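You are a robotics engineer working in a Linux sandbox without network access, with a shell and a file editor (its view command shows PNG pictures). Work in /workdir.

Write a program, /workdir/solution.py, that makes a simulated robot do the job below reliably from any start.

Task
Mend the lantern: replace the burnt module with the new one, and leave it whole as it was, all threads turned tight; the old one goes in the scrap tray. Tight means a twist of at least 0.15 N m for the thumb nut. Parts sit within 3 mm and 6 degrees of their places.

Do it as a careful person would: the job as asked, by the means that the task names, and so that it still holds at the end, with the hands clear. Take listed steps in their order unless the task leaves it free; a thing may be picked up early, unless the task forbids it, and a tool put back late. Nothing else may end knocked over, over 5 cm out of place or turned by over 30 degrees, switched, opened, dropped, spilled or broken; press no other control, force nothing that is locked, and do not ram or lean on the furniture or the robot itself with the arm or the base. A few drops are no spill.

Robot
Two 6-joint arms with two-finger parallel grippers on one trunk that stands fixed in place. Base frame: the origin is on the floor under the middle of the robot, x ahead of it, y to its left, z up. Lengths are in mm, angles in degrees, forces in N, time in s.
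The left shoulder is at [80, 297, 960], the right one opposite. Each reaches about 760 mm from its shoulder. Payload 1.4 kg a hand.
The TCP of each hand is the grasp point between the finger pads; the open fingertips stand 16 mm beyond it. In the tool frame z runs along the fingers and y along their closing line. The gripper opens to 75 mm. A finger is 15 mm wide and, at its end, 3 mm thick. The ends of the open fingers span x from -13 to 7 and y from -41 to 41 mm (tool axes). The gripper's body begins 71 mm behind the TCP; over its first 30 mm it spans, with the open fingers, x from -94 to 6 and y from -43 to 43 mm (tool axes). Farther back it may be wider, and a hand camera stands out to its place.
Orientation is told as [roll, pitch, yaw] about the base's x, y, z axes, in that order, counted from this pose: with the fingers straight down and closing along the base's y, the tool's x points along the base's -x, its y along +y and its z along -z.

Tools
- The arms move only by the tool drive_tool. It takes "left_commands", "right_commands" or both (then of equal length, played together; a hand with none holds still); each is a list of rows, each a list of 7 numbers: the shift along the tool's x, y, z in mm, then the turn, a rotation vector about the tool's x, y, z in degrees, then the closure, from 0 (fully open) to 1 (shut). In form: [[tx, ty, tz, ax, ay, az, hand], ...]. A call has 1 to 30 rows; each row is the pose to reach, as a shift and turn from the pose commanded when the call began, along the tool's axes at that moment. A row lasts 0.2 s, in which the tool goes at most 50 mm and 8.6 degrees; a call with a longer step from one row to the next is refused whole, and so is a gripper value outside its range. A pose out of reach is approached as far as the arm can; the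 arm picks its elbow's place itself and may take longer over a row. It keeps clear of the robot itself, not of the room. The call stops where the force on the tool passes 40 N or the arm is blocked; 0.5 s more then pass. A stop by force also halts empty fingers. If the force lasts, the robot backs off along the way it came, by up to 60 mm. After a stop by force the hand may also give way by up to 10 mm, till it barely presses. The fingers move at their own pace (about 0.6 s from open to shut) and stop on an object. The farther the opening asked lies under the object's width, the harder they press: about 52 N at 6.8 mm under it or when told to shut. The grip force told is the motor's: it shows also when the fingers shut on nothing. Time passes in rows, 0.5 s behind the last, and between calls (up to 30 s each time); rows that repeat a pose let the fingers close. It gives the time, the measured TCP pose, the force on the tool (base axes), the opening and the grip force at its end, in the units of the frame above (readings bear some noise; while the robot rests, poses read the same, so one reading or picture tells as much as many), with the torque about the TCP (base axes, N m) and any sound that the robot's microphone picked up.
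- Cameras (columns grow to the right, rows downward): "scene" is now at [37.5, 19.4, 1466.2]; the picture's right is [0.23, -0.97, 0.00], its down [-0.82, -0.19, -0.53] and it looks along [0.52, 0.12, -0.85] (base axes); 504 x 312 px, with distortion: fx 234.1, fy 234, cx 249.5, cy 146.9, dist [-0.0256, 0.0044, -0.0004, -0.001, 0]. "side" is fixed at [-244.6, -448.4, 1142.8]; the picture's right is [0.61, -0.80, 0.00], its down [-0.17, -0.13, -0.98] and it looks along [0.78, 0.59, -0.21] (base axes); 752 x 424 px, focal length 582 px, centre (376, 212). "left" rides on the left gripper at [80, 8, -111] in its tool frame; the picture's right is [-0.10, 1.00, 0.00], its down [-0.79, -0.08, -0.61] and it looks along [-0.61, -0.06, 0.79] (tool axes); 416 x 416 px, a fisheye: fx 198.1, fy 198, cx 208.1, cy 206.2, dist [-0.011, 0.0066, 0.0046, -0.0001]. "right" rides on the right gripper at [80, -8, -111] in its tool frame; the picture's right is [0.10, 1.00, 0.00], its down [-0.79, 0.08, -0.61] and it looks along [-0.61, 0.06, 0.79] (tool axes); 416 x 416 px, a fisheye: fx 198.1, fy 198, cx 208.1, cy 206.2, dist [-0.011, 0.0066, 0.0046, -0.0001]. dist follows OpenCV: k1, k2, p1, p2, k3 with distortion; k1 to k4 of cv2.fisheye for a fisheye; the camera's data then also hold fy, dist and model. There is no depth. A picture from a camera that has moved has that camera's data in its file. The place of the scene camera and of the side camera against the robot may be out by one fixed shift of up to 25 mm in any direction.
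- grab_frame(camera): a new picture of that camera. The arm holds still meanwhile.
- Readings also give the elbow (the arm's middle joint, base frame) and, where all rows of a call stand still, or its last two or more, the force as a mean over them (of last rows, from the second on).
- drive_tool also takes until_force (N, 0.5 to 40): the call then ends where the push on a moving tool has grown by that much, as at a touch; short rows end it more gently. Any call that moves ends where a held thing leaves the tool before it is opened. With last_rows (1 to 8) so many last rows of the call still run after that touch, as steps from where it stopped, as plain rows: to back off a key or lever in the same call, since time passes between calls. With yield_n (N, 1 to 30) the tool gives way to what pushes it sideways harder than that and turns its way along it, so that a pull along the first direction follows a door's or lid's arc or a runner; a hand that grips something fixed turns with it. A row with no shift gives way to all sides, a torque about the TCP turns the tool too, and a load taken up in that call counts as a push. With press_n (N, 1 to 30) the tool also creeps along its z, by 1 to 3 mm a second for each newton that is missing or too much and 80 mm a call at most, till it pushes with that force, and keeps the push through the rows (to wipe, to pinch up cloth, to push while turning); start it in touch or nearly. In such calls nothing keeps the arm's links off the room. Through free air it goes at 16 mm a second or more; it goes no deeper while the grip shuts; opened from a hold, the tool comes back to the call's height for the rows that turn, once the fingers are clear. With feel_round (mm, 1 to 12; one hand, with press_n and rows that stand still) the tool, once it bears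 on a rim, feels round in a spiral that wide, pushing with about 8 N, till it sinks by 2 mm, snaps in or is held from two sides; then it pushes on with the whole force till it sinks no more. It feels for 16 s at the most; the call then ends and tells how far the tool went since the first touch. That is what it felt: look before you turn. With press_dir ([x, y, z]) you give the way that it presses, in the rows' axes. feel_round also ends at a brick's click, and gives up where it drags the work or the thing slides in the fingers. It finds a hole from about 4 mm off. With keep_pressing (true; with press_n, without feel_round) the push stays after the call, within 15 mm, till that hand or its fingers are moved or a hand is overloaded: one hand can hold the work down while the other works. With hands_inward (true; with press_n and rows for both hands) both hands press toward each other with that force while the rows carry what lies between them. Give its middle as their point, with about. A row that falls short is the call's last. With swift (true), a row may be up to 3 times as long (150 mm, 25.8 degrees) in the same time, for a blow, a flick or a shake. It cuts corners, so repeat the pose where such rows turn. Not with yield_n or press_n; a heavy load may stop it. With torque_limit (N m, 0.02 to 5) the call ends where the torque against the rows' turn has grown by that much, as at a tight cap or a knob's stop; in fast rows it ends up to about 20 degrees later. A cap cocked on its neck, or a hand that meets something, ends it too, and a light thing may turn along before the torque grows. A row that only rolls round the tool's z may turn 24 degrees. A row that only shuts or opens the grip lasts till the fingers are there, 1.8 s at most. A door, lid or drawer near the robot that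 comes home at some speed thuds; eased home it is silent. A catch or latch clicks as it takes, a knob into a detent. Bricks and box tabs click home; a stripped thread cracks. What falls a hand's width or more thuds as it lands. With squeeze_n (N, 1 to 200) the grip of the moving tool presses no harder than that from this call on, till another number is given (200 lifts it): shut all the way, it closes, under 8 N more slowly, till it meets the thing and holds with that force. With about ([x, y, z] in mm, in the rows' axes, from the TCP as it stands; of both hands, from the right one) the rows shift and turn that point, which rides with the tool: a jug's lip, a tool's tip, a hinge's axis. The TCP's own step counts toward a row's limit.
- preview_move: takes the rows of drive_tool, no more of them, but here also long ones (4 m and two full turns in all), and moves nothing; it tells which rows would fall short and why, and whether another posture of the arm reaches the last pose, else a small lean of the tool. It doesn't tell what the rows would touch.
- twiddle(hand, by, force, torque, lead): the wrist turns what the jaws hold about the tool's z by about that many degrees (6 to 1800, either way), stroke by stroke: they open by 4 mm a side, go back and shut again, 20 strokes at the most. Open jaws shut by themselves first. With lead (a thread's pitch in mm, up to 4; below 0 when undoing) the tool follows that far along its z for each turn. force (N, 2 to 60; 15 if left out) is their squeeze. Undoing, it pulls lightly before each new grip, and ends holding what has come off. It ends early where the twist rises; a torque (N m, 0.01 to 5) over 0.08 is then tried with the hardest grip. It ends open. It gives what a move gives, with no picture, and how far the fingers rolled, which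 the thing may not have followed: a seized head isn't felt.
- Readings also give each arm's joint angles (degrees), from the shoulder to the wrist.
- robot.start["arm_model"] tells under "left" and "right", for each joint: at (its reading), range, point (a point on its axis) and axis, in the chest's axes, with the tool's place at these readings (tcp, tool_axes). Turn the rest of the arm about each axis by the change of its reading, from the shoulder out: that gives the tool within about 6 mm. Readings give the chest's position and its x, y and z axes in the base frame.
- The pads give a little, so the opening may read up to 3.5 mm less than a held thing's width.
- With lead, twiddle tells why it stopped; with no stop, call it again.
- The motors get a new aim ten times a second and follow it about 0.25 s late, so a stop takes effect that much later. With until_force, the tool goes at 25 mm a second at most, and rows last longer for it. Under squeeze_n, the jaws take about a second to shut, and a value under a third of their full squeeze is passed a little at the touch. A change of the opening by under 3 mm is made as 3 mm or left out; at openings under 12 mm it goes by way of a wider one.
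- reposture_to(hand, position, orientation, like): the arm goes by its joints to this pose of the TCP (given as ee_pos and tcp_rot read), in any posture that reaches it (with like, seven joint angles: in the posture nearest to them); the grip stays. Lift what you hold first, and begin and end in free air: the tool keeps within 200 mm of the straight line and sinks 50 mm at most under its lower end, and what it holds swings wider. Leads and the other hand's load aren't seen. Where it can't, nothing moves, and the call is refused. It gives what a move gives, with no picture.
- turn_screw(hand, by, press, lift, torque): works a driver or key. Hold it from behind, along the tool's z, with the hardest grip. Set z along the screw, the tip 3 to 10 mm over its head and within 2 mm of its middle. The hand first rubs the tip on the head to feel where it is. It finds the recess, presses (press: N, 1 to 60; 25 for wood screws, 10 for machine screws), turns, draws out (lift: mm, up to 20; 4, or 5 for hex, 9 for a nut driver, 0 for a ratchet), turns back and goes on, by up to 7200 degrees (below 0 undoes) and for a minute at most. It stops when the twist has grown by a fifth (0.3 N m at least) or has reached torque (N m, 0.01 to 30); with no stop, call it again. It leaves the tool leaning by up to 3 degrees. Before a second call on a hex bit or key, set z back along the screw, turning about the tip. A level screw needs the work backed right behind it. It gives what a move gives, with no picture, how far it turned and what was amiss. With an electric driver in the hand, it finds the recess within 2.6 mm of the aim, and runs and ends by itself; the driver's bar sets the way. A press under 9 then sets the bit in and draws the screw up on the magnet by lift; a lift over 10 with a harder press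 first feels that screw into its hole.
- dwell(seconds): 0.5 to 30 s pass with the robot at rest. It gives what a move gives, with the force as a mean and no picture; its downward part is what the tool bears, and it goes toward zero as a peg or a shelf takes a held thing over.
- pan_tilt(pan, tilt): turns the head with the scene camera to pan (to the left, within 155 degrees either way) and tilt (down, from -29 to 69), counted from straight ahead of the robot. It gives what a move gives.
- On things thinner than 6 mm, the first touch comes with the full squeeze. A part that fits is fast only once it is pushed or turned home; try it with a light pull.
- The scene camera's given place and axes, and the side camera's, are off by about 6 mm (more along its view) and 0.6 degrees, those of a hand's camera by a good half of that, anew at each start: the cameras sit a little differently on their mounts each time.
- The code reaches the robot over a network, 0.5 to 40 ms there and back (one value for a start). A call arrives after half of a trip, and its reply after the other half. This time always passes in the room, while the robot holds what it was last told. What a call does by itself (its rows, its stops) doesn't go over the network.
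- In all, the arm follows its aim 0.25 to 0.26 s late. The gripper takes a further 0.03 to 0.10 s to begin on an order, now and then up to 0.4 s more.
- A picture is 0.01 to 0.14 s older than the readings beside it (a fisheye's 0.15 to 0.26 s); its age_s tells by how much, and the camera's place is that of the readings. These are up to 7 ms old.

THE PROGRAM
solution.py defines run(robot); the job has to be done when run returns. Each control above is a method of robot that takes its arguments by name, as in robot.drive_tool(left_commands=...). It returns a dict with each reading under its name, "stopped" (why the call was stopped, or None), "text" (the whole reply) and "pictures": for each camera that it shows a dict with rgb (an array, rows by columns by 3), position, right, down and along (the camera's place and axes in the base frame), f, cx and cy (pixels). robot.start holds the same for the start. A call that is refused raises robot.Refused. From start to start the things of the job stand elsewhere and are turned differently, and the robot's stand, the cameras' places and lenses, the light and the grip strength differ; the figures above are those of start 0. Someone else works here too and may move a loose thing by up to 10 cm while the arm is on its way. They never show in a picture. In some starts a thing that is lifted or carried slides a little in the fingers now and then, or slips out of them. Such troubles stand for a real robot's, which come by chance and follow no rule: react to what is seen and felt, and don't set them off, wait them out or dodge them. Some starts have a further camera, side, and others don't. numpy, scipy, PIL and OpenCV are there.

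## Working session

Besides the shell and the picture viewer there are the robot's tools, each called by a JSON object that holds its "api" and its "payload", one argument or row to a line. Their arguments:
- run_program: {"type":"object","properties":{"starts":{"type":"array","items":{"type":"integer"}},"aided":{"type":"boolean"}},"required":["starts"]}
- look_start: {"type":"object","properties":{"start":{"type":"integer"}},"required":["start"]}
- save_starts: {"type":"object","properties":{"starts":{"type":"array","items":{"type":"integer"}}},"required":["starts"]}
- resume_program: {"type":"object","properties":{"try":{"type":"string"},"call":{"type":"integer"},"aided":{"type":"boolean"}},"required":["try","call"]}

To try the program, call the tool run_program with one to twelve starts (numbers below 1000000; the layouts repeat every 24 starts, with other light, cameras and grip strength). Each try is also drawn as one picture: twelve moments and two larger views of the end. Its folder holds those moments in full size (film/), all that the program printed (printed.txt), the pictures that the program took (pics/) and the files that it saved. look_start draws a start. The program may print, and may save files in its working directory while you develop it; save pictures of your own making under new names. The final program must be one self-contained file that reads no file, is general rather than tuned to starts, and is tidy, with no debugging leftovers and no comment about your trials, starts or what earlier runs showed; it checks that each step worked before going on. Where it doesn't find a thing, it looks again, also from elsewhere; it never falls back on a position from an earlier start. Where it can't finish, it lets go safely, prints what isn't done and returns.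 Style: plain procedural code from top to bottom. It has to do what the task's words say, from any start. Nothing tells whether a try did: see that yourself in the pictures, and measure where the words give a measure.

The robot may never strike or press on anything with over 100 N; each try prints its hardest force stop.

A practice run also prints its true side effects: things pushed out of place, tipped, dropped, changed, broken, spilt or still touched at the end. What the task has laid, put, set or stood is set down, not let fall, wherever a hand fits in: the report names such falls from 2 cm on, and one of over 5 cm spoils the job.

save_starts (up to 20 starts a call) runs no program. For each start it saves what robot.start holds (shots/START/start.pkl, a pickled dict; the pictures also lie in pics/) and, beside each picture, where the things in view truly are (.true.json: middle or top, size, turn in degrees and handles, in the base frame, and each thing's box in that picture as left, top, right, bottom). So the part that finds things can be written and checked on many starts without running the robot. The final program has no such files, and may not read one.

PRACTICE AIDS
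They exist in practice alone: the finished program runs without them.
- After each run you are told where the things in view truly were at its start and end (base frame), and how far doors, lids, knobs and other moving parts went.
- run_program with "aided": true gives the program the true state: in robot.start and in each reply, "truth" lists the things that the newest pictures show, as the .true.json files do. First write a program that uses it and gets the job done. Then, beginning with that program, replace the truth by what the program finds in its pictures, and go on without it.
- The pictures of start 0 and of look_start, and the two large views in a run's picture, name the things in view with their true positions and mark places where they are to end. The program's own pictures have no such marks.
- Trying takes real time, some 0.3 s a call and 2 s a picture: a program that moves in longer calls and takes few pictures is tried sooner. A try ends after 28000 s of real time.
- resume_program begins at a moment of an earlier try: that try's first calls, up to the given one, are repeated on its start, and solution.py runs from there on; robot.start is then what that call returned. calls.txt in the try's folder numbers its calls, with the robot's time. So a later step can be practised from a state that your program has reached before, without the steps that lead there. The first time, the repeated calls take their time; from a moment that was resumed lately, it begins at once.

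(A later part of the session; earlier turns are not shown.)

```bash
cd /workdir; ls; wc -l src/*; cat src/0_head.py src/a_geo.py src/b_arm.py
```

```text
__pycache__
pics
runs
shots
solution.py
src
start0
w
   50 src/0_head.py
   88 src/a_geo.py
  202 src/b_arm.py
  207 src/c_cam.py
  190 src/d_see.py
  262 src/e_plan.py
  281 src/f_handle.py
  187 src/g_nuts.py
   55 src/h_main.py
 1522 total
"""Mends the lantern."""
from itertools import chain

import cv2
import numpy as np
from scipy.spatial.transform import Rotation

BENCH = 740.0
CELL = 4.0
GRID = np.dstack(np.meshgrid(np.arange(100, 900, CELL), np.arange(-700, 700, CELL), indexing="ij"))
FINGERS_DOWN = np.diag([-1.0, 1.0, -1.0])
JOINTS = [0, 1, 3, 4, 5, 6]
JOINT_FRICTION = np.array([0.2, 0.7, 0.48, 0.38, 0.45, 0.4])
GEAR_PLAY = np.array([0.17, 0, 0, 0, 0.1, 0.25])
WIND_UP = np.array([1.0, -1.5, -1.2, 1.5, 2.0, 2.0])
WRIST_TIPPING = -0.5
FULL_OPENING, SQUEEZE = 75.0, 5.0
RODS = (-47.0, 47.0)
FINGER = np.array([(-34.8, 1.2, -17.9), (-18.6, 0.1, 0.5), (-9.1, 0.1, 11.4), (-4.7, 0.0, 15.4), (4.5, 0.25, 16.0),
                   (5.5, 2.7, 15.9), (5.4, 7.65, -11.25), (5.2, 19.4, -38.7), (5.75, 23.55, -50.3)])
GRIPPER_EDGE = np.array([(5, y, -58) for y in range(-60, 61, 20)] + [(5, 90, -110), (60, 60, -200), (60, -60, -200), (5, -90, -110)], float)
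FINGER_HULL = np.array([(0, 2, 16), (5, 8, -11), (5, 23, -50), (-18, 2, 0), (-35, 4, -18), (-55, 6, -32), (-70, 10, -50),
                        (-35, 16, -50)], float)
HAND_HULL = np.array([(x, y, -71) for x in (-94, -60, -27, 6) for y in (15, 45)] + [(x, 22, -85) for x in (40, 75, 105)]
                     + [(x, 40, z) for x in (-90, 10) for z in (-130, -190)] + [(100, 22, -130)], float)
CLUTTER_RANGE, CLUTTER_HEIGHT = 100.0, 120.0
LANTERN_SAG = 9e-5
MODULE_LEAN, HOLDING_LEAN = 20.0, 62.0
TRAY_FLOOR = 4.0
HEADWAY, OVER_RODS = 60.0, 146.0
PITCH, THREAD_FOOT, THREAD_TOP, THREAD_TURNS = 1.0, 116.0, 122.0, 6.0
SWING, HELD_SWING = 106.0, 38.0
BEARING_TWIST, TIGHT_TWIST = 0.08, 0.3


class Box:
    """A plain record."""

    def __init__(self, **fields):
        vars(self).update(fields)


class Trouble(Exception):
    """The job cannot go on as planned."""


class Slipped(Trouble):
    """The load has left the fingers."""


# ---------------------------------------------------------------- geometry

def turn(vector):
    """Rotation matrix of a rotation vector in degrees."""
    return cv2.Rodrigues(np.radians(np.asarray(vector, float)))[0]


def turn_of(matrix):
    return Rotation.from_matrix(matrix).as_rotvec(degrees=True)


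def pose(place=(0, 0, 0), axes=None):
    T = np.eye(4)
    T[:3, 3] = place
    if axes is not None:
        T[:3, :3] = axes
    return T


def upright(x, y, z, yaw=0.0):
    return pose([x, y, z], turn([0, 0, yaw]))


def raised(T, height):
    return pose([0, 0, height]) @ T


def inv(T):
    return pose(-T[:3, :3].T @ T[:3, 3], T[:3, :3].T)


def put(T, points):
    return np.asarray(points, float) @ T[:3, :3].T + T[:3, 3]


def squared(matrix):
    u, _, v = np.linalg.svd(matrix)
    return u @ v


def wrap(angle, period=360.0):
    return (angle + period / 2) % period - period / 2


def bearing(vector):
    return float(np.degrees(np.arctan2(vector[1], vector[0])))


def yaw_of(T):
    return bearing(T[:2, 0])


def tilt_of(T):
    return float(np.degrees(np.arccos(np.clip(T[2, 2], -1, 1))))


def tool_pose(place, yaw, lean=0.0):
    """The tool pointing down, its fingertips leaning forward by lean."""
    return pose(place, turn([0, 0, yaw]) @ turn([0, -lean, 0]) @ FINGERS_DOWN)


def tool_yaw(T):
    return wrap(bearing(T[:2, 1]) - 90)


def between(A, B, share):
    return pose(A[:3, 3] + share * (B[:3, 3] - A[:3, 3]),
                turn(share * turn_of(B[:3, :3] @ A[:3, :3].T)) @ A[:3, :3])


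def ramp(value, zero, one):
    return np.clip((value - zero) / (one - zero), 0, 1).astype(np.float32)


def prism(rings, at=(0, 0)):
    """Corner points of a convex solid, from rings of (z, half length, half width, corner radius)."""
    angle = np.radians(np.concatenate([np.linspace(0, 90, 10) + 90 * i for i in range(4)]))
    sx, sy = np.repeat([1, -1, -1, 1], 10), np.repeat([1, 1, -1, -1], 10)
    return np.vstack([np.column_stack([at[0] + sx * (a - r) + r * np.cos(angle),
                                       at[1] + sy * (b - r) + r * np.sin(angle), np.full(40, z)])
                      for z, a, b, r in rings])


def lathe(rings, at=(0, 0)):
    """Corner points of a convex round solid, from rings of (z, radius)."""
    return prism([(z, r, r, r) for z, r in rings], at)


# ---------------------------------------------------------------- the arm

def make_arm(job, side):
    model = job.robot.start["arm_model"][side]
    chest = np.array(job.reading["chest position"], float)
    axes = np.array(model["axis"], float)[JOINTS]
    raw = job.robot.start["pictures"][side]
    arm = Box(side=side, axes=axes / np.linalg.norm(axes, axis=1)[:, None],
              points=np.array(model["point"], float)[JOINTS] + chest,
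              at=np.array(model["at"], float)[JOINTS], limits=np.array(model["range"], float)[JOINTS],
              home=pose(model["tcp"] + chest, squared(np.array(model["tool_axes"], float).T)),
              offset=np.zeros(6), sense=np.zeros(6), trim=np.zeros(6), closure=0.0, sag=0.0, resting=False,
              travel=np.zeros(6), load=None, watched=None, mounted=0, spread=np.diag([1.2] * 6 + [1.0] * 3) ** 2)
    arm.mount = inv(read_pose(job, arm)) @ camera_place(raw)
    arm.command = forward(arm, joints(job, arm))
    return arm


def read_pose(job, arm):
    angles = Rotation.from_euler("xyz", job.reading[arm.side + "_tcp_rot"], degrees=True)
    return pose(job.reading[arm.side + "_ee_pos"], angles.as_matrix() @ FINGERS_DOWN)


def joints(job, arm):
    """The joint readings, refined by the finer reading of the tool's place."""
    coarse = np.array(job.reading[arm.side + "_joint angles"], float)[JOINTS]
    T, jacobian = forward(arm, coarse, True)
    miss = read_pose(job, arm)[:3, 3] - T[:3, 3]
    lever = np.radians(jacobian[:3])
    return coarse + np.linalg.solve(lever.T @ lever + 10 * np.eye(6), lever.T @ miss)


def opening(job, arm):
    return float(job.reading[arm.side + "_opening"])


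def forward(arm, q, with_jacobian=False):
    T, axes, points = np.eye(4), [], []
    for axis, point, angle in zip(arm.axes, arm.points, q - arm.at):
        axes.append(T[:3, :3] @ axis)
        points.append(put(T, point))
        R = turn(axis * angle)
        T = T @ pose(point - R @ point, R)
    T = T @ arm.home
    if with_jacobian:
        return T, np.vstack([np.cross(axes, T[:3, 3] - np.array(points)).T, np.transpose(axes)])
    return T


def inverse(arm, T, seed=None):
    """Joint angles for a tool pose, or None if there are none."""
    if seed is None:
        way = outward(arm, T[:3, 3])
        seed = [way * arm.axes[0, 2], 40, 75, 65, 90, -wrap(tool_yaw(T) - way) * arm.axes[0, 2]]
    q = np.array(seed, float)
    for _ in range(25):
        now, jacobian = forward(arm, q, True)
        miss = np.r_[T[:3, 3] - now[:3, 3], cv2.Rodrigues(T[:3, :3] @ now[:3, :3].T)[0][:, 0]]
        step = np.degrees(np.linalg.lstsq(jacobian, miss, rcond=None)[0])
        q += step * min(1, 20 / (np.abs(step).max() + 1e-9))
        if np.abs(step).max() < 0.02:
            return q
    return None


def headroom(arm, q):
    """How many degrees the joints stay inside their ranges."""
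    return min((q - arm.limits[:, 0]).min(), (arm.limits[:, 1] - q).min())


def reaches(arm, T, margin=3.0):
    q = inverse(arm, T)
    return q is not None and headroom(arm, q - arm.offset) > margin


def slack(arm, q, sense):
    """What the gears' play adds to the joint readings: some links trail their motors, and the wrist tips over."""
    play = -sense * GEAR_PLAY
    play[4] = WRIST_TIPPING * (0.7 * np.tanh(q[5] / 15) + 0.3 * np.sin(np.radians(q[5])))
    return play


def true_joints(job, arm):
    q = joints(job, arm)
    return q + arm.offset + slack(arm, q, arm.sense)


def true_pose(job, arm):
    return forward(arm, true_joints(job, arm))


def send(job, arm, poses, closures, **options):
    """Drives through commanded poses; returns False if the robot cut the move short."""
    steps, last, limit = [], arm.command, 3 if options.get("swift") else 1
    for T, closure in zip(poses, closures):
        gap = inv(last) @ T
        count = int(max(np.linalg.norm(gap[:3, 3]) / 49, np.linalg.norm(turn_of(gap[:3, :3])) / 8.5) / limit) + 1
        steps += [(between(last, T, (i + 1) / count), closure) for i in range(count)]
        last = T
    for first in range(0, len(steps), 30):
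        chunk, origin = steps[first:first + 30], inv(arm.command)
        rows = [[*(origin @ T)[:3, 3].tolist(), *turn_of((origin @ T)[:3, :3]).tolist(), float(closure)]
                for T, closure in chunk]
        job.reading = job.robot.drive_tool(**{arm.side + "_commands": rows}, **options)
        arm.command, arm.closure = chunk[-1]
        trace(job, arm, rows)  #dbg
        if job.reading["stopped"] or "short by" in job.reading["text"]:
            arm.command = forward(arm, joints(job, arm))
            return False
    return True


def solve(arm, path, seed):
    """Joint angles along a path of tool poses."""
    angles = []
    for T in path:
        seed = inverse(arm, T, seed)
        if seed is None or headroom(arm, seed - arm.offset) < -3:
            raise Trouble("a pose is out of the arm's reach")
        angles.append(seed)
    return angles


def steer(job, arm, angles, closures=None, **options):
    """Takes the true joints through these angles, leading each by what its friction holds back."""
    last = true_joints(job, arm)
    lead, sense, poses = np.zeros(6), arm.sense, []
    for q in angles:
        moves = np.abs(q - last) > 0.04
        lead, sense = np.where(moves, np.sign(q - last), lead), np.where(moves, np.sign(q - last), sense)
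        arm.travel += np.abs(q - last) * moves
        last = np.where(moves, q, last)
        q = q - arm.offset - slack(arm, q, sense) + lead * JOINT_FRICTION
        poses.append(forward(arm, np.clip(q, *(arm.limits.T + [[0.3], [-0.3]]))))
    arm.sense, arm.resting = sense, False
    return send(job, arm, poses, [arm.closure] * len(angles) if closures is None else closures, **options)


def follow(job, arm, path, width=None, **options):
    closures = None if width is None else [1 - width / FULL_OPENING] * len(path)
    path = [raised(T, arm.sag * radius_of(arm, T[:3, 3]) ** 2) for T in path]
    return steer(job, arm, solve(arm, path, true_joints(job, arm)), closures, **options)


def outward(arm, place):
    """The yaw of the tool at which the wrist's roll is in the middle of its range."""
    return bearing(np.asarray(place)[:2] - arm.points[0, :2])


def radius_of(arm, place):
    return np.linalg.norm(np.asarray(place)[..., :2] - arm.points[0, :2], axis=-1)


def round_shoulder(arm, way, radius, height):
    return put(upright(*arm.points[0, :2], 0, way), [radius, 0, height])


def roll_of(arm, T):
    return wrap(tool_yaw(T) - outward(arm, T[:3, 3]))


def line(arm, A, B, step=35.0):
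    """Poses from A to B, curving round the shoulder, with the wrist rolling the way that its range allows."""
    a, b = (np.array([outward(arm, T[:3, 3]), radius_of(arm, T[:3, 3]), T[2, 3], roll_of(arm, T)]) for T in (A, B))
    first, last = (pose(axes=turn([0, 0, -tool_yaw(T)]) @ T[:3, :3]) for T in (A, B))
    angle = np.hypot((b - a)[0] + (b - a)[3], np.linalg.norm(turn_of((last @ first.T)[:3, :3])))
    count = int(max(np.linalg.norm(B[:3, 3] - A[:3, 3]) / step, angle / 7.5)) + 1
    path = []
    for share in np.arange(1, count + 1) / count:
        way, radius, height, roll = a + share * (b - a)
        path.append(upright(*round_shoulder(arm, way, radius, height), way + roll) @ between(first, last, share))
    return path


def move(job, arm, T, width=None, step=35.0):
    return follow(job, arm, line(arm, true_pose(job, arm), T, step) + [T], width)


def lower(job, arm, T, press=0.0):
    """Comes down to a pose with every joint arriving from the same side each time, so that the tool lands alike.

    press is how far it then goes on, or tries to.
    """
    down = line(arm, true_pose(job, arm), raised(T, 9), 20)
    beyond = [raised(T, -depth) for depth in np.linspace(0, press, int(np.ceil(press / 2.5)) + 1)]
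    angles = solve(arm, down + beyond, true_joints(job, arm))
    down, beyond = angles[:len(down)], angles[len(down):]
    levers = forward(arm, beyond[0], True)[1][:3]
    wind = WIND_UP * [1, 1, 1, 1, -np.sign(levers[:, 0] @ levers[:, 4]), 1]
    above = down[-1] - beyond[0]
    wind = np.sign(wind) * np.maximum(np.abs(wind), np.sign(wind) * above)
    angles = [q + wind - above for q in down] + [beyond[0] + wind * share for share in (1, 0.75, 0.5, 0.25)] + beyond
    whole = steer(job, arm, [q + arm.trim for q in angles + angles[-1:]])
    if whole and not press:
        arm.trim = np.clip(arm.trim + 0.5 * np.clip(beyond[0] - true_joints(job, arm), -0.5, 0.5), -1, 1)
    return whole


def set_grip(job, arm, width, rows=1, **options):
    return send(job, arm, [arm.command] * rows, [1 - width / FULL_OPENING] * rows, **options)
```

```bash
cd /workdir; cat src/e_plan.py src/f_handle.py
```

```text
# ---------------------------------------------------------------- keeping clear

def rim_points(thing):
    """Points round a thing's foot."""
    a, b, _ = thing.size
    return prism([(0, a, b, 0.8 * b)])[::3]


def hand_points(width, load=None):
    """Points on the outside of the hand and its load, in the tool's frame."""
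    side = np.vstack([FINGER_HULL + [0, width / 2, 0], HAND_HULL])
    return np.vstack([side, side * [1, -1, 1]] + ([put(load.held, rim_points(load))] if load else []))


def standing(job, skip=()):
    return [thing for thing in job.things if thing.pose is not None and thing.held is None and not thing.fitted
            and not any(thing is other for other in skip)]


def beside(thing, points):
    """How far points lie outside a thing, seen from above."""
    a, b, _ = thing.size
    corner = b if thing.round else 20
    beyond = np.abs(put(inv(thing.pose), points)[..., :2]) - [a - corner, b - corner]
    return np.linalg.norm(np.maximum(beyond, 0), axis=-1) - corner


def on_map(chart, points):
    return sample(chart, ((points[..., :2] - GRID[0, 0]) / CELL)[..., ::-1])


def clearance(job, points, skip=()):
    """How near sets of points come to the things on the bench."""
    gap = np.maximum(CLUTTER_RANGE - on_map(job.clutter, points), points[..., 2] - BENCH - CLUTTER_HEIGHT)
    for thing in standing(job, skip):
        gap = np.minimum(gap, np.maximum(beside(thing, points), points[..., 2] - BENCH - thing.size[2]))
    return gap.min(-1)


def travel(job, arm, goal, width=None):
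    """Takes the hand to a pose, no higher over the things on the way than it has to be."""
    start = true_pose(job, arm)
    path = [start] + line(arm, start, goal, 16)
    hull = hand_points(max(opening(job, arm), width or 0), arm.load)
    points, own = np.array([put(T, hull) for T in path]), np.array([T[2, 3] for T in path])
    need = np.zeros(len(path))
    for thing in standing(job):
        under = (BENCH + thing.size[2] + 10 - points[..., 2]) * (beside(thing, points) < 22)
        need = np.maximum(need, (under.max(1) > 0) * (own + under.max(1)))
    need = np.max([np.r_[need[1:], 0], need, np.r_[0, need[:-1]]], 0)
    level = np.maximum(own, np.minimum(np.maximum.accumulate(need), np.maximum.accumulate(need[::-1])[::-1]))
    poses = [raised(T, lift) for T, lift in zip(path, level - own)]
    last = poses[0]
    rows = [last] * 2 if level[0] > own[0] + 2 else []
    for T, after in zip(poses[1:], poses[2:] + [None]):
        if after is None or np.linalg.norm(after[:3, 3] - last[:3, 3]) > 40 or np.linalg.norm(turn_of((inv(last) @ after)[:3, :3])) > 8.4:
            rows.append(T)
            last = T
    rows += ([last] * 2 + line(arm, last, goal, 20) if level[-1] > own[-1] + 2 else []) + [goal]
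    whole = follow(job, arm, rows, width)
    check_load(job, arm)
    if not whole:
        raise Trouble("the arm was stopped on its way")


def check_load(job, arm):
    if arm.load and abs(opening(job, arm) - arm.load.across) > 3.5:
        raise Slipped(f"the {arm.load.name} slipped out of the fingers")


def rest(job, arm):
    """Draws an arm back to its side, out of the work and out of the head's view."""
    way = 50 * np.sign(arm.points[0, 1])
    if not arm.resting:
        travel(job, arm, tool_pose(round_shoulder(arm, way, 240, 1020), way))
    arm.resting = True


def other_arm(job, arm):
    return job.arms[arm is job.arms[0]]


# ---------------------------------------------------------------- choosing grips and places

def grip_on(part, yaw=0.0, lean=0.0):
    """The tool's pose in a part's frame. A leaning tool takes the lantern's hood with its fingertips at the middle."""
    grip = tool_pose([0, 0, part.grip], yaw, lean)
    return grip if part.round else pose([0, 0, -12]) @ grip @ pose([0, 0, -12])


def within_reach(arm, T, headway=HEADWAY):
    return reaches(arm, T) and reaches(arm, raised(T, headway))


def shortfall(gap, wanted):
    return np.maximum(wanted - gap, 0)


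def best_grip(job, arm, part, lean=0.0, step=20):
    """The grip on a standing part that keeps the hand clearest and the wrist straightest, or None."""
    grips = [grip_on(part, yaw, lean) for yaw in range(0, 360, step if part.round else 180)]
    gaps = clearance(job, np.array([put(part.pose @ grip, hand_points(part.wide)) for grip in grips]), [part])
    rolls = np.array([abs(roll_of(arm, part.pose @ grip)) for grip in grips])
    for i in np.argsort(rolls + 8 * shortfall(gaps, 25)):
        if rolls[i] < 112 and within_reach(arm, part.pose @ grips[i]):
            return grips[i]
    return None


def roomy_cells(job, arm, near, far, room):
    cells = GRID[::5, ::5].reshape(-1, 2)
    radius = radius_of(arm, cells)
    return cells[(radius > near) & (radius < far) & (on_map(job.room, cells) > room)]


def free_place(job, arm, part, grip, taker=None, lean=0.0):
    """A free place on the bench for a part held by this grip, which the taker reaches again at this lean."""
    taker, hand, options = taker or arm, put(grip, hand_points(part.wide)), []
    cells = roomy_cells(job, arm, 235, 640, part.size[1] + 15)
    for roll in (0, 35, -35, 70, -70):
        places = [upright(*cell, BENCH, outward(arm, cell) + roll - tool_yaw(grip)) for cell in cells]
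        rims, hands = (np.array([put(T, points) for T in places]) for points in (rim_points(part), hand))
        gap, clear, room = clearance(job, rims, [part]), clearance(job, hands, [part]), on_map(job.room, rims).min(1)
        cost = (np.linalg.norm(cells - job.lantern.pose[:2, 3], axis=1) + 0.4 * abs(roll)
                + 4 * (shortfall(gap, 55) + shortfall(clear, 30) + shortfall(room, 45))
                + shortfall(400, radius_of(arm, cells)) + shortfall(400, radius_of(taker, cells)))
        options += [(cost[i], T) for i, T in enumerate(places) if min(gap[i], clear[i], room[i]) > 12]
    for _, T in sorted(options, key=lambda option: option[0])[:300]:
        again = tool_pose(T[:3, 3] + [0, 0, part.grip], outward(taker, T[:3, 3]), lean)
        if within_reach(arm, T @ grip, 80) and within_reach(taker, again, 80):
            return T
    raise Trouble(f"there is no free place for the {part.name}")


def tray_place(job, arm, grip):
    """A place in the scrap tray that the arm reaches with this grip, or None."""
    way, radius = outward(arm, job.tray.pose[:3, 3]), radius_of(arm, job.tray.pose[:3, 3])
    for short in (0, 12):
        T = upright(*round_shoulder(arm, way, radius - short, BENCH + TRAY_FLOOR), way - tool_yaw(grip))
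        if within_reach(arm, T @ grip):
            return T
    return None


def holding_grip(arm, T):
    """The grip on the nearer end of the hood, in the frame of a lantern at T."""
    end = np.sign(put(inv(T), arm.points[0])[0])
    return tool_pose([35 * end, 0, 110], 90 + 90 * end, HOLDING_LEAN)


def carrying_grip(job, start, goal):
    """The arm and the grip with which the lantern can go from one pose to another, or None."""
    for lean in (0, 10, -10, 20, -20, 30):
        for arm in (job.worker, job.helper):
            for grip in (grip_on(job.lantern, yaw, lean) for yaw in (0, 180)):
                if all(abs(roll_of(arm, T @ grip)) < 114 and within_reach(arm, T @ grip) for T in (start, goal)):
                    return arm, grip
    return None


def work_place(job):
    """Shares out the arms, and finds a pose for the lantern at which one works freely and the other can hold it."""
    for arm in sorted(job.arms, key=lambda arm: -len(roomy_cells(job, arm, 240, 440, 40))):
        job.worker, job.helper = arm, other_arm(job, arm)
        cells = roomy_cells(job, arm, 280, 390, 70)
        gaps = np.min([beside(thing, np.c_[cells, 0 * cells[:, 0]]) for thing in standing(job, [job.lantern])], 0)
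        cost = (0.25 * np.linalg.norm(cells - job.lantern.pose[:2, 3], axis=1) + np.abs(radius_of(arm, cells) - 335)
                + 2 * shortfall(on_map(job.room, cells), 100) + 2 * shortfall(gaps, 135)
                + shortfall(580, radius_of(job.helper, cells)))
        for i in np.argsort(cost):
            for slant in (90, 80, 100, 72, 108) if gaps[i] > 90 else ():
                turned = wrap(outward(arm, cells[i]) + slant - yaw_of(job.lantern.pose), 180)
                T = upright(*cells[i], BENCH, yaw_of(job.lantern.pose) + turned)
                if reaches(job.helper, T @ holding_grip(job.helper, T), 35) and carrying_grip(job, job.lantern.pose, T):
                    return T
    raise Trouble("there is no place to work on the lantern")


# ---------------------------------------------------------------- surveying the bench

def overview(job, pan):
    for arm in job.arms:
        rest(job, arm)
    job.reading = job.robot.pan_tilt(pan=pan, tilt=57)
    reply = job.robot.grab_frame(camera="scene")
    count_call()  #dbg
    pic = develop(reply["pictures"]["scene"])
    pic.place = pose(job.head_shift) @ pic.place
    keep(job, None, reply, pic)  #dbg
    return pic


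def views(job):
    """Pictures of the whole bench: from the head, then from each hand."""
    for pan in (5, 35, -25):
        yield overview(job, pan)
    for arm in job.arms:
        rest(job, other_arm(job, arm))
        for way in np.array([25, -15, -55]) * np.sign(arm.points[0, 1]):
            travel(job, arm, tool_pose(round_shoulder(arm, way, 370, 960), way))
            yield look(job, arm)


def inspect(job, arm, thing):
    """Looks at a thing from close by; False if it is nowhere near the place where it was thought to be."""
    rest(job, other_arm(job, arm))
    way, radius = outward(arm, thing.pose[:3, 3]), radius_of(arm, thing.pose[:3, 3])
    for lean, short in ((0, 0), (15, 15), (30, 30), (40, 60), (40, 120), (40, 180)):
        T = tool_pose(round_shoulder(arm, way, max(radius - short, 240), BENCH + thing.size[2] + 70), way, lean)
        if reaches(arm, T):
            travel(job, arm, T, FULL_OPENING)
            return spot(job, arm, thing, 25)
    return False


def nearer_arm(job, thing):
    return min(job.arms, key=lambda arm: radius_of(arm, thing.pose[:3, 3]))


def locate(job, thing, pictures):
    """Finds a thing anywhere on the bench, and makes sure of it by a close look; returns its pose in the picture."""
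    last = thing.pose
    for pic in pictures:
        for T in candidates(job, pic, thing, np.array([500, 50]), 400):
            turned = 0 if last is None else 180 * round(wrap(yaw_of(last) - yaw_of(T)) / 180)
            thing.pose = T @ upright(0, 0, 0, turned)
            if inspect(job, nearer_arm(job, thing), thing):
                return T
        thing.pose = last
    raise Trouble(f"the {thing.name} was not found")


def chart_bench(job, pic):
    """Maps how much bare bench lies round each point, and how near it is to things that are not part of the job."""
    bare = pic.green
    for thing in standing(job):
        a, b, height = thing.size
        hull = prism([(z, a, b, 0.6 * b) for z in (0, height)])
        bare = np.maximum(bare, paint(pic, outline(pic, inv(pic.place) @ thing.pose, hull)[1], 3))
    bare = cv2.medianBlur((plan_view(pic, bare) > 0.5).astype(np.uint8), 3)
    bare[[0, -1]], bare[:, [0, -1]] = 0, 0
    job.room = CELL * cv2.distanceTransform(bare, cv2.DIST_L2, 5)
    harmless = bare | (np.cumsum(bare, 0) == 0)
    job.clutter = shortfall(CELL * cv2.distanceTransform(harmless, cv2.DIST_L2, 5), CLUTTER_RANGE)


def survey(job):
    """Finds the lantern, the tray and the new module, and the free part of the bench."""
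    for arm in job.arms:
        place = true_pose(job, arm)[:3, 3]
        way = outward(arm, place)
        move(job, arm, tool_pose(round_shoulder(arm, way, min(radius_of(arm, place), 370), max(place[2], 950)), way))
    pic = overview(job, 5)
    seen_at = locate(job, job.lantern, chain([pic], views(job)))
    if apart(job.lantern.pose, seen_at) < 50:
        job.head_shift = (job.lantern.pose - seen_at)[:3, 3]
        pic.place = pose(job.head_shift) @ pic.place
    for thing in (job.tray, job.module):
        locate(job, thing, chain([pic], views(job)))
    chart_bench(job, overview(job, 5))


# ---------------------------------------------------------------- taking and setting down

def miss_of(job, arm, goal):
    return apart(true_pose(job, arm), goal)


def moved(A, B):
    return apart(A, B) > 20 or abs(wrap(yaw_of(A) - yaw_of(B))) > 10


def close_on(job, arm, part, place):
    """Shuts the fingers on a part that stands at a place; False if they do not find it there."""
    set_grip(job, arm, part.across - (SQUEEZE if part is not job.lantern else 2 * SQUEEZE), 3)
    if abs(opening(job, arm) - part.across) > 3.5:
        return False
    part.held, arm.load = inv(true_pose(job, arm)) @ place, part
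    part.held[1, 3], part.fitted = 0, False
    dress_lantern(job)
    return True


def let_go(job, arm, width):
    set_grip(job, arm, width, 3)
    if arm.load:
        arm.load.held, arm.load, arm.sag = None, None, 0.0


def rise(job, arm, height, step=20):
    move(job, arm, raised(true_pose(job, arm), height), step=step)
    check_load(job, arm)


def rise_to(job, arm, height, step=20):
    rise(job, arm, max(BENCH + height - true_pose(job, arm)[2, 3], 0), step)


def reach_for(job, arm, guide, grip, over):
    """Lowers the open fingers round a part, steered by the sight of the guide; grip is the tool's pose in its frame."""
    for height, tolerance in ((over, 3.0), (0, 1.5)):
        for _ in range(3):
            before = guide.pose
            lower(job, arm, raised(guide.pose @ grip, height))
            blocked = (true_pose(job, arm) - raised(guide.pose @ grip, height))[2, 3] > 8
            if blocked or not sight(job, arm, guide) or moved(before, guide.pose):
                return False
            if miss_of(job, arm, guide.pose @ grip) < tolerance:
                break
    return miss_of(job, arm, guide.pose @ grip) < 4


def in_sight(job, arm, thing, stray=3):
    """Looks at a thing again and finds it anew if need be; False if it is no longer where it was."""
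    before = thing.pose
    if spot(job, arm, thing, stray):
        return not moved(before, thing.pose)
    if arm.load:
        raise Trouble(f"the {thing.name} is out of sight")
    locate(job, thing, views(job))
    return False


def grasp(job, arm, part, grip, guide=None):
    """Takes hold of a part on the bench, or on its guide, the lantern; False if the grip has to be chosen anew."""
    seat, guide = (part.seat, guide) if guide else (np.eye(4), part)
    grip, over = seat @ grip, part.size[2] + 24 - part.grip
    rest(job, other_arm(job, arm))
    travel(job, arm, raised(guide.pose @ grip, max(over, guide.size[2] - grip[2, 3]) + 27), part.wide)
    if in_sight(job, arm, guide):
        if reach_for(job, arm, guide, grip, over) and close_on(job, arm, part, guide.pose @ seat):
            return True
        let_go(job, arm, part.wide)
        rise_to(job, arm, guide.size[2] + 27)
    return False


def lift(job, arm, height):
    """Lifts the load gently till its foot is at this height, and looks how it sits in the fingers."""
    rise(job, arm, 12, 4)
    rise_to(job, arm, height + arm.load.grip, 15)
    if not sight_held(job, arm, look(job, arm), 1.5):
        raise Slipped(f"the {arm.load.name} is not seen between the fingers")


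def pick_up(job, arm, part, lean=0.0, step=20):
    """Takes a part from the bench; False if this arm does not reach it."""
    for _ in range(6):
        grip = best_grip(job, arm, part, lean, step)
        if grip is None:
            return False
        if grasp(job, arm, part, grip):
            lift(job, arm, 20)
            return True
    raise Trouble(f"the {part.name} could not be picked up")


def set_down(job, arm, T):
    """Stands the load at T, lets go and lifts the hand clear."""
    part = arm.load
    travel(job, arm, raised(T @ inv(part.held), 14))
    move(job, arm, raised(T @ inv(part.held), -3 - arm.sag * radius_of(arm, T[:3, 3]) ** 2), step=5)
    check_load(job, arm)
    place = true_pose(job, arm) @ part.held
    part.pose, part.seen_by = upright(*place[:2, 3], T[2, 3], yaw_of(place)), None
    let_go(job, arm, part.wide)
    rise_to(job, arm, part.size[2] + 40)


def park(job, arm, taker=None, lean=0.0):
    """Stands the load on a free part of the bench, within the taker's reach at this lean."""
    part = arm.load
    set_down(job, arm, free_place(job, arm, part, inv(part.held), taker, lean))
    in_sight(job, arm, part)


def fetch(job, part, lean=0.0, step=20):
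    """Gets a part into the worker's hand, by way of a nearer place if it stands too far off."""
    for _ in range(3):
        if pick_up(job, job.worker, part, lean, step):
            return
        for arm, slant in bearers(job):
            if pick_up(job, arm, part, slant):
                park(job, arm, job.worker, lean)
                break
    raise Trouble(f"the {part.name} is out of reach")


def bearers(job):
    return [(arm, lean) for lean in (0, 20, 30, 40) for arm in (job.worker, job.helper)]


def carry_lantern(job, choose_place):
    """Carries the lantern by its hood, just clear of the bench."""
    for _ in range(5):
        goal = choose_place(job)
        way = carrying_grip(job, job.lantern.pose, goal)
        if way and grasp(job, way[0], job.lantern, way[1]):
            job.home = job.lantern.pose if job.home is None else job.home
            way[0].sag = LANTERN_SAG
            rise(job, way[0], 14, 5)
            set_down(job, way[0], goal)
            in_sight(job, way[0], job.lantern)
            if apart(job.lantern.pose, goal) < 25 and abs(wrap(yaw_of(job.lantern.pose) - yaw_of(goal))) < 10:
                return
    raise Trouble("the lantern could not be moved")


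# ---------------------------------------------------------------- taking out and putting in

def handiest(job, grips):
    """Of some poses of the tool in the lantern's frame, the index of the one that rolls the wrist least."""
    return int(np.argmin([abs(roll_of(job.worker, job.lantern.pose @ grip)) for grip in grips]))


def take_out(job, part, lean=0.0):
    """Lifts a part out of the lantern, with the fingers clear of the rods."""
    for _ in range(4):
        grips = [grip_on(part, yaw, lean) for yaw in (0, 180)]
        if grasp(job, job.worker, part, grips[handiest(job, grips)], job.lantern):
            return lift(job, job.worker, OVER_RODS)
    raise Trouble(f"the {part.name} could not be taken out")


def watch(job, arm, stray=0.5, slip=0.2):
    """The pose of the load in the lantern's frame, from one picture of both."""
    check_load(job, arm)
    pic = look(job, arm)
    sight_held(job, arm, pic, slip)
    if not sight(job, arm, job.lantern, pic, stray) and not spot(job, arm, job.lantern, 10):
        raise Trouble("the lantern is out of sight")
    T = inv(job.lantern.pose) @ true_pose(job, arm) @ arm.load.held
    say('     PART in L', T[:3, 3].round(2), 'yaw', yaw_of(T), 'tilt', T[:2, 2] * 57.3); now(job, *NAMES[arm.load.name])  #dbg
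    return T


def load_at(job, arm, height, yaw, aim=(0, 0, 0)):
    """The tool's pose with the load at a height over its place in the lantern."""
    return job.lantern.pose @ upright(arm.load.seat[0, 3] + aim[0], aim[1], height, yaw + aim[2]) @ inv(arm.load.held)


def wiggle(job, arm, T, radius, twist):
    """Circles round a pose, turning to and fro."""
    phases = np.radians(np.arange(1, 17) * 45.0)
    sizes = np.minimum(np.arange(1, 17) / 6, 1)
    path = [pose(T[:3, 3] + size * radius * np.array([np.cos(phase), np.sin(phase), 0]),
                 turn([0, 0, size * twist * np.sin(2 * phase)]) @ T[:3, :3]) for phase, size in zip(phases, sizes)]
    follow(job, arm, path + [T, T])


def fit_in(job, arm, yaw, dips):
    """Lowers the load into its place, correcting by sight after each miss; True once it is down."""
    part, aim = arm.load, np.zeros(3)
    home = part.seat[2, 3]
    lower(job, arm, load_at(job, arm, part.entry + 6, yaw))
    watch(job, arm)
    for dip in dips:
        jitter = (dip > 1) * min(0.3 * dip, 1.5) * np.array([np.cos(2.4 * dip), np.sin(2.4 * dip), 0])
        lower(job, arm, load_at(job, arm, part.entry + 1, yaw, aim + jitter), 5)
        T = watch(job, arm)
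        if T[2, 3] < part.entry - 2.5:
            move(job, arm, load_at(job, arm, home - 2, yaw, aim + jitter), step=4)
            T = watch(job, arm)
            if T[2, 3] > home + 2 and part not in job.nuts:
                say('WIGGLE')  #dbg
                wiggle(job, arm, load_at(job, arm, T[2, 3] - 6, yaw), 3, 2)
                T = watch(job, arm)
            if T[2, 3] < home + 2 or part in job.nuts:
                return True
        aim = np.clip(aim + 0.7 * (jitter - [*(T - part.seat)[:2, 3], wrap(yaw_of(T) - yaw)]), -3, 3)
    return False


def put_in(job, yaws):
    """Brings the load to its place in the lantern, trying these turns of it one after the other."""
    arm = job.worker
    travel(job, arm, load_at(job, arm, OVER_RODS, yaws[0], (0, 0 if arm.load.round else 70, 0)))
    watch(job, arm, 3, 1.5)
    for dips in (range(3), range(3, 7), range(7, 12), range(12, 18)):
        for yaw in yaws:
            move(job, arm, load_at(job, arm, min(arm.load.entry + 25, OVER_RODS), yaw), step=15)
            watch(job, arm, 0.5, 1)
            if fit_in(job, arm, yaw, dips):
                return
            rise(job, arm, 15, 8)
    raise Trouble(f"the {arm.load.name} did not go in")


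def leave_fitted(job):
    part = job.worker.load
    let_go(job, job.worker, part.wide)
    part.fitted = True
    dress_lantern(job)


def refit(job, part):
    """Fits a part from the bench. The module's pins go in at every second one of the gaps between its strips."""
    keyed = part is job.module
    fetch(job, part, MODULE_LEAN if keyed else 0, 90 if keyed else 180)
    grip, yaws = inv(part.held), []
    for yaw in (0, 90) if keyed else (0,):
        grips = [upright(0, 0, 0, yaw + half) @ grip for half in (0, 180)]
        as_it_was = not keyed and abs(roll_of(job.worker, job.lantern.pose @ grips[0])) < 112
        yaws.append(yaw + (0 if as_it_was else 180 * handiest(job, grips)))
    put_in(job, yaws)
    leave_fitted(job)
    rise_to(job, job.worker, 165)
    in_sight(job, job.worker, job.lantern)


def scrap(job):
    """Stands the burnt module in the tray, by way of a place on the bench if the tray is beyond this grip's reach."""
    part = job.burnt
    for _ in range(6):
        arm = next((arm for arm in job.arms if arm.load), None)
        place = arm and tray_place(job, arm, inv(part.held))
        if place is not None:
            travel(job, arm, raised(place @ inv(part.held), 45))
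            if in_sight(job, arm, job.tray, 5) and tray_place(job, arm, inv(part.held)) is not None:
                set_down(job, arm, tray_place(job, arm, inv(part.held)))
                if in_tray(job, arm):
                    return
                locate(job, part, views(job))
            continue
        ways = [(taker, lean) for taker, lean in bearers(job) if tray_place(job, taker, grip_on(part, 0, lean)) is not None]
        if not ways:
            break
        if arm:
            park(job, arm, *ways[0])
        if not pick_up(job, ways[0][0], part, ways[0][1]):
            fetch(job, part)
    raise Trouble("the burnt module could not be put into the tray")


def in_tray(job, arm):
    """Whether the hand's camera shows something on the tray's red floor where the burnt module was stood."""
    pic = look(job, arm)
    disc = put(inv(pic.place) @ job.burnt.pose, lathe([(11, 12)]))
    say('  INTRAY', beside(job.tray, job.burnt.pose[:3, 3]), sample(pic.red, project(pic, disc)).mean())  #dbg
    job.scrapped = beside(job.tray, job.burnt.pose[:3, 3]) < -10 and sample(pic.red, project(pic, disc)).mean() < 0.6
    return job.scrapped
```

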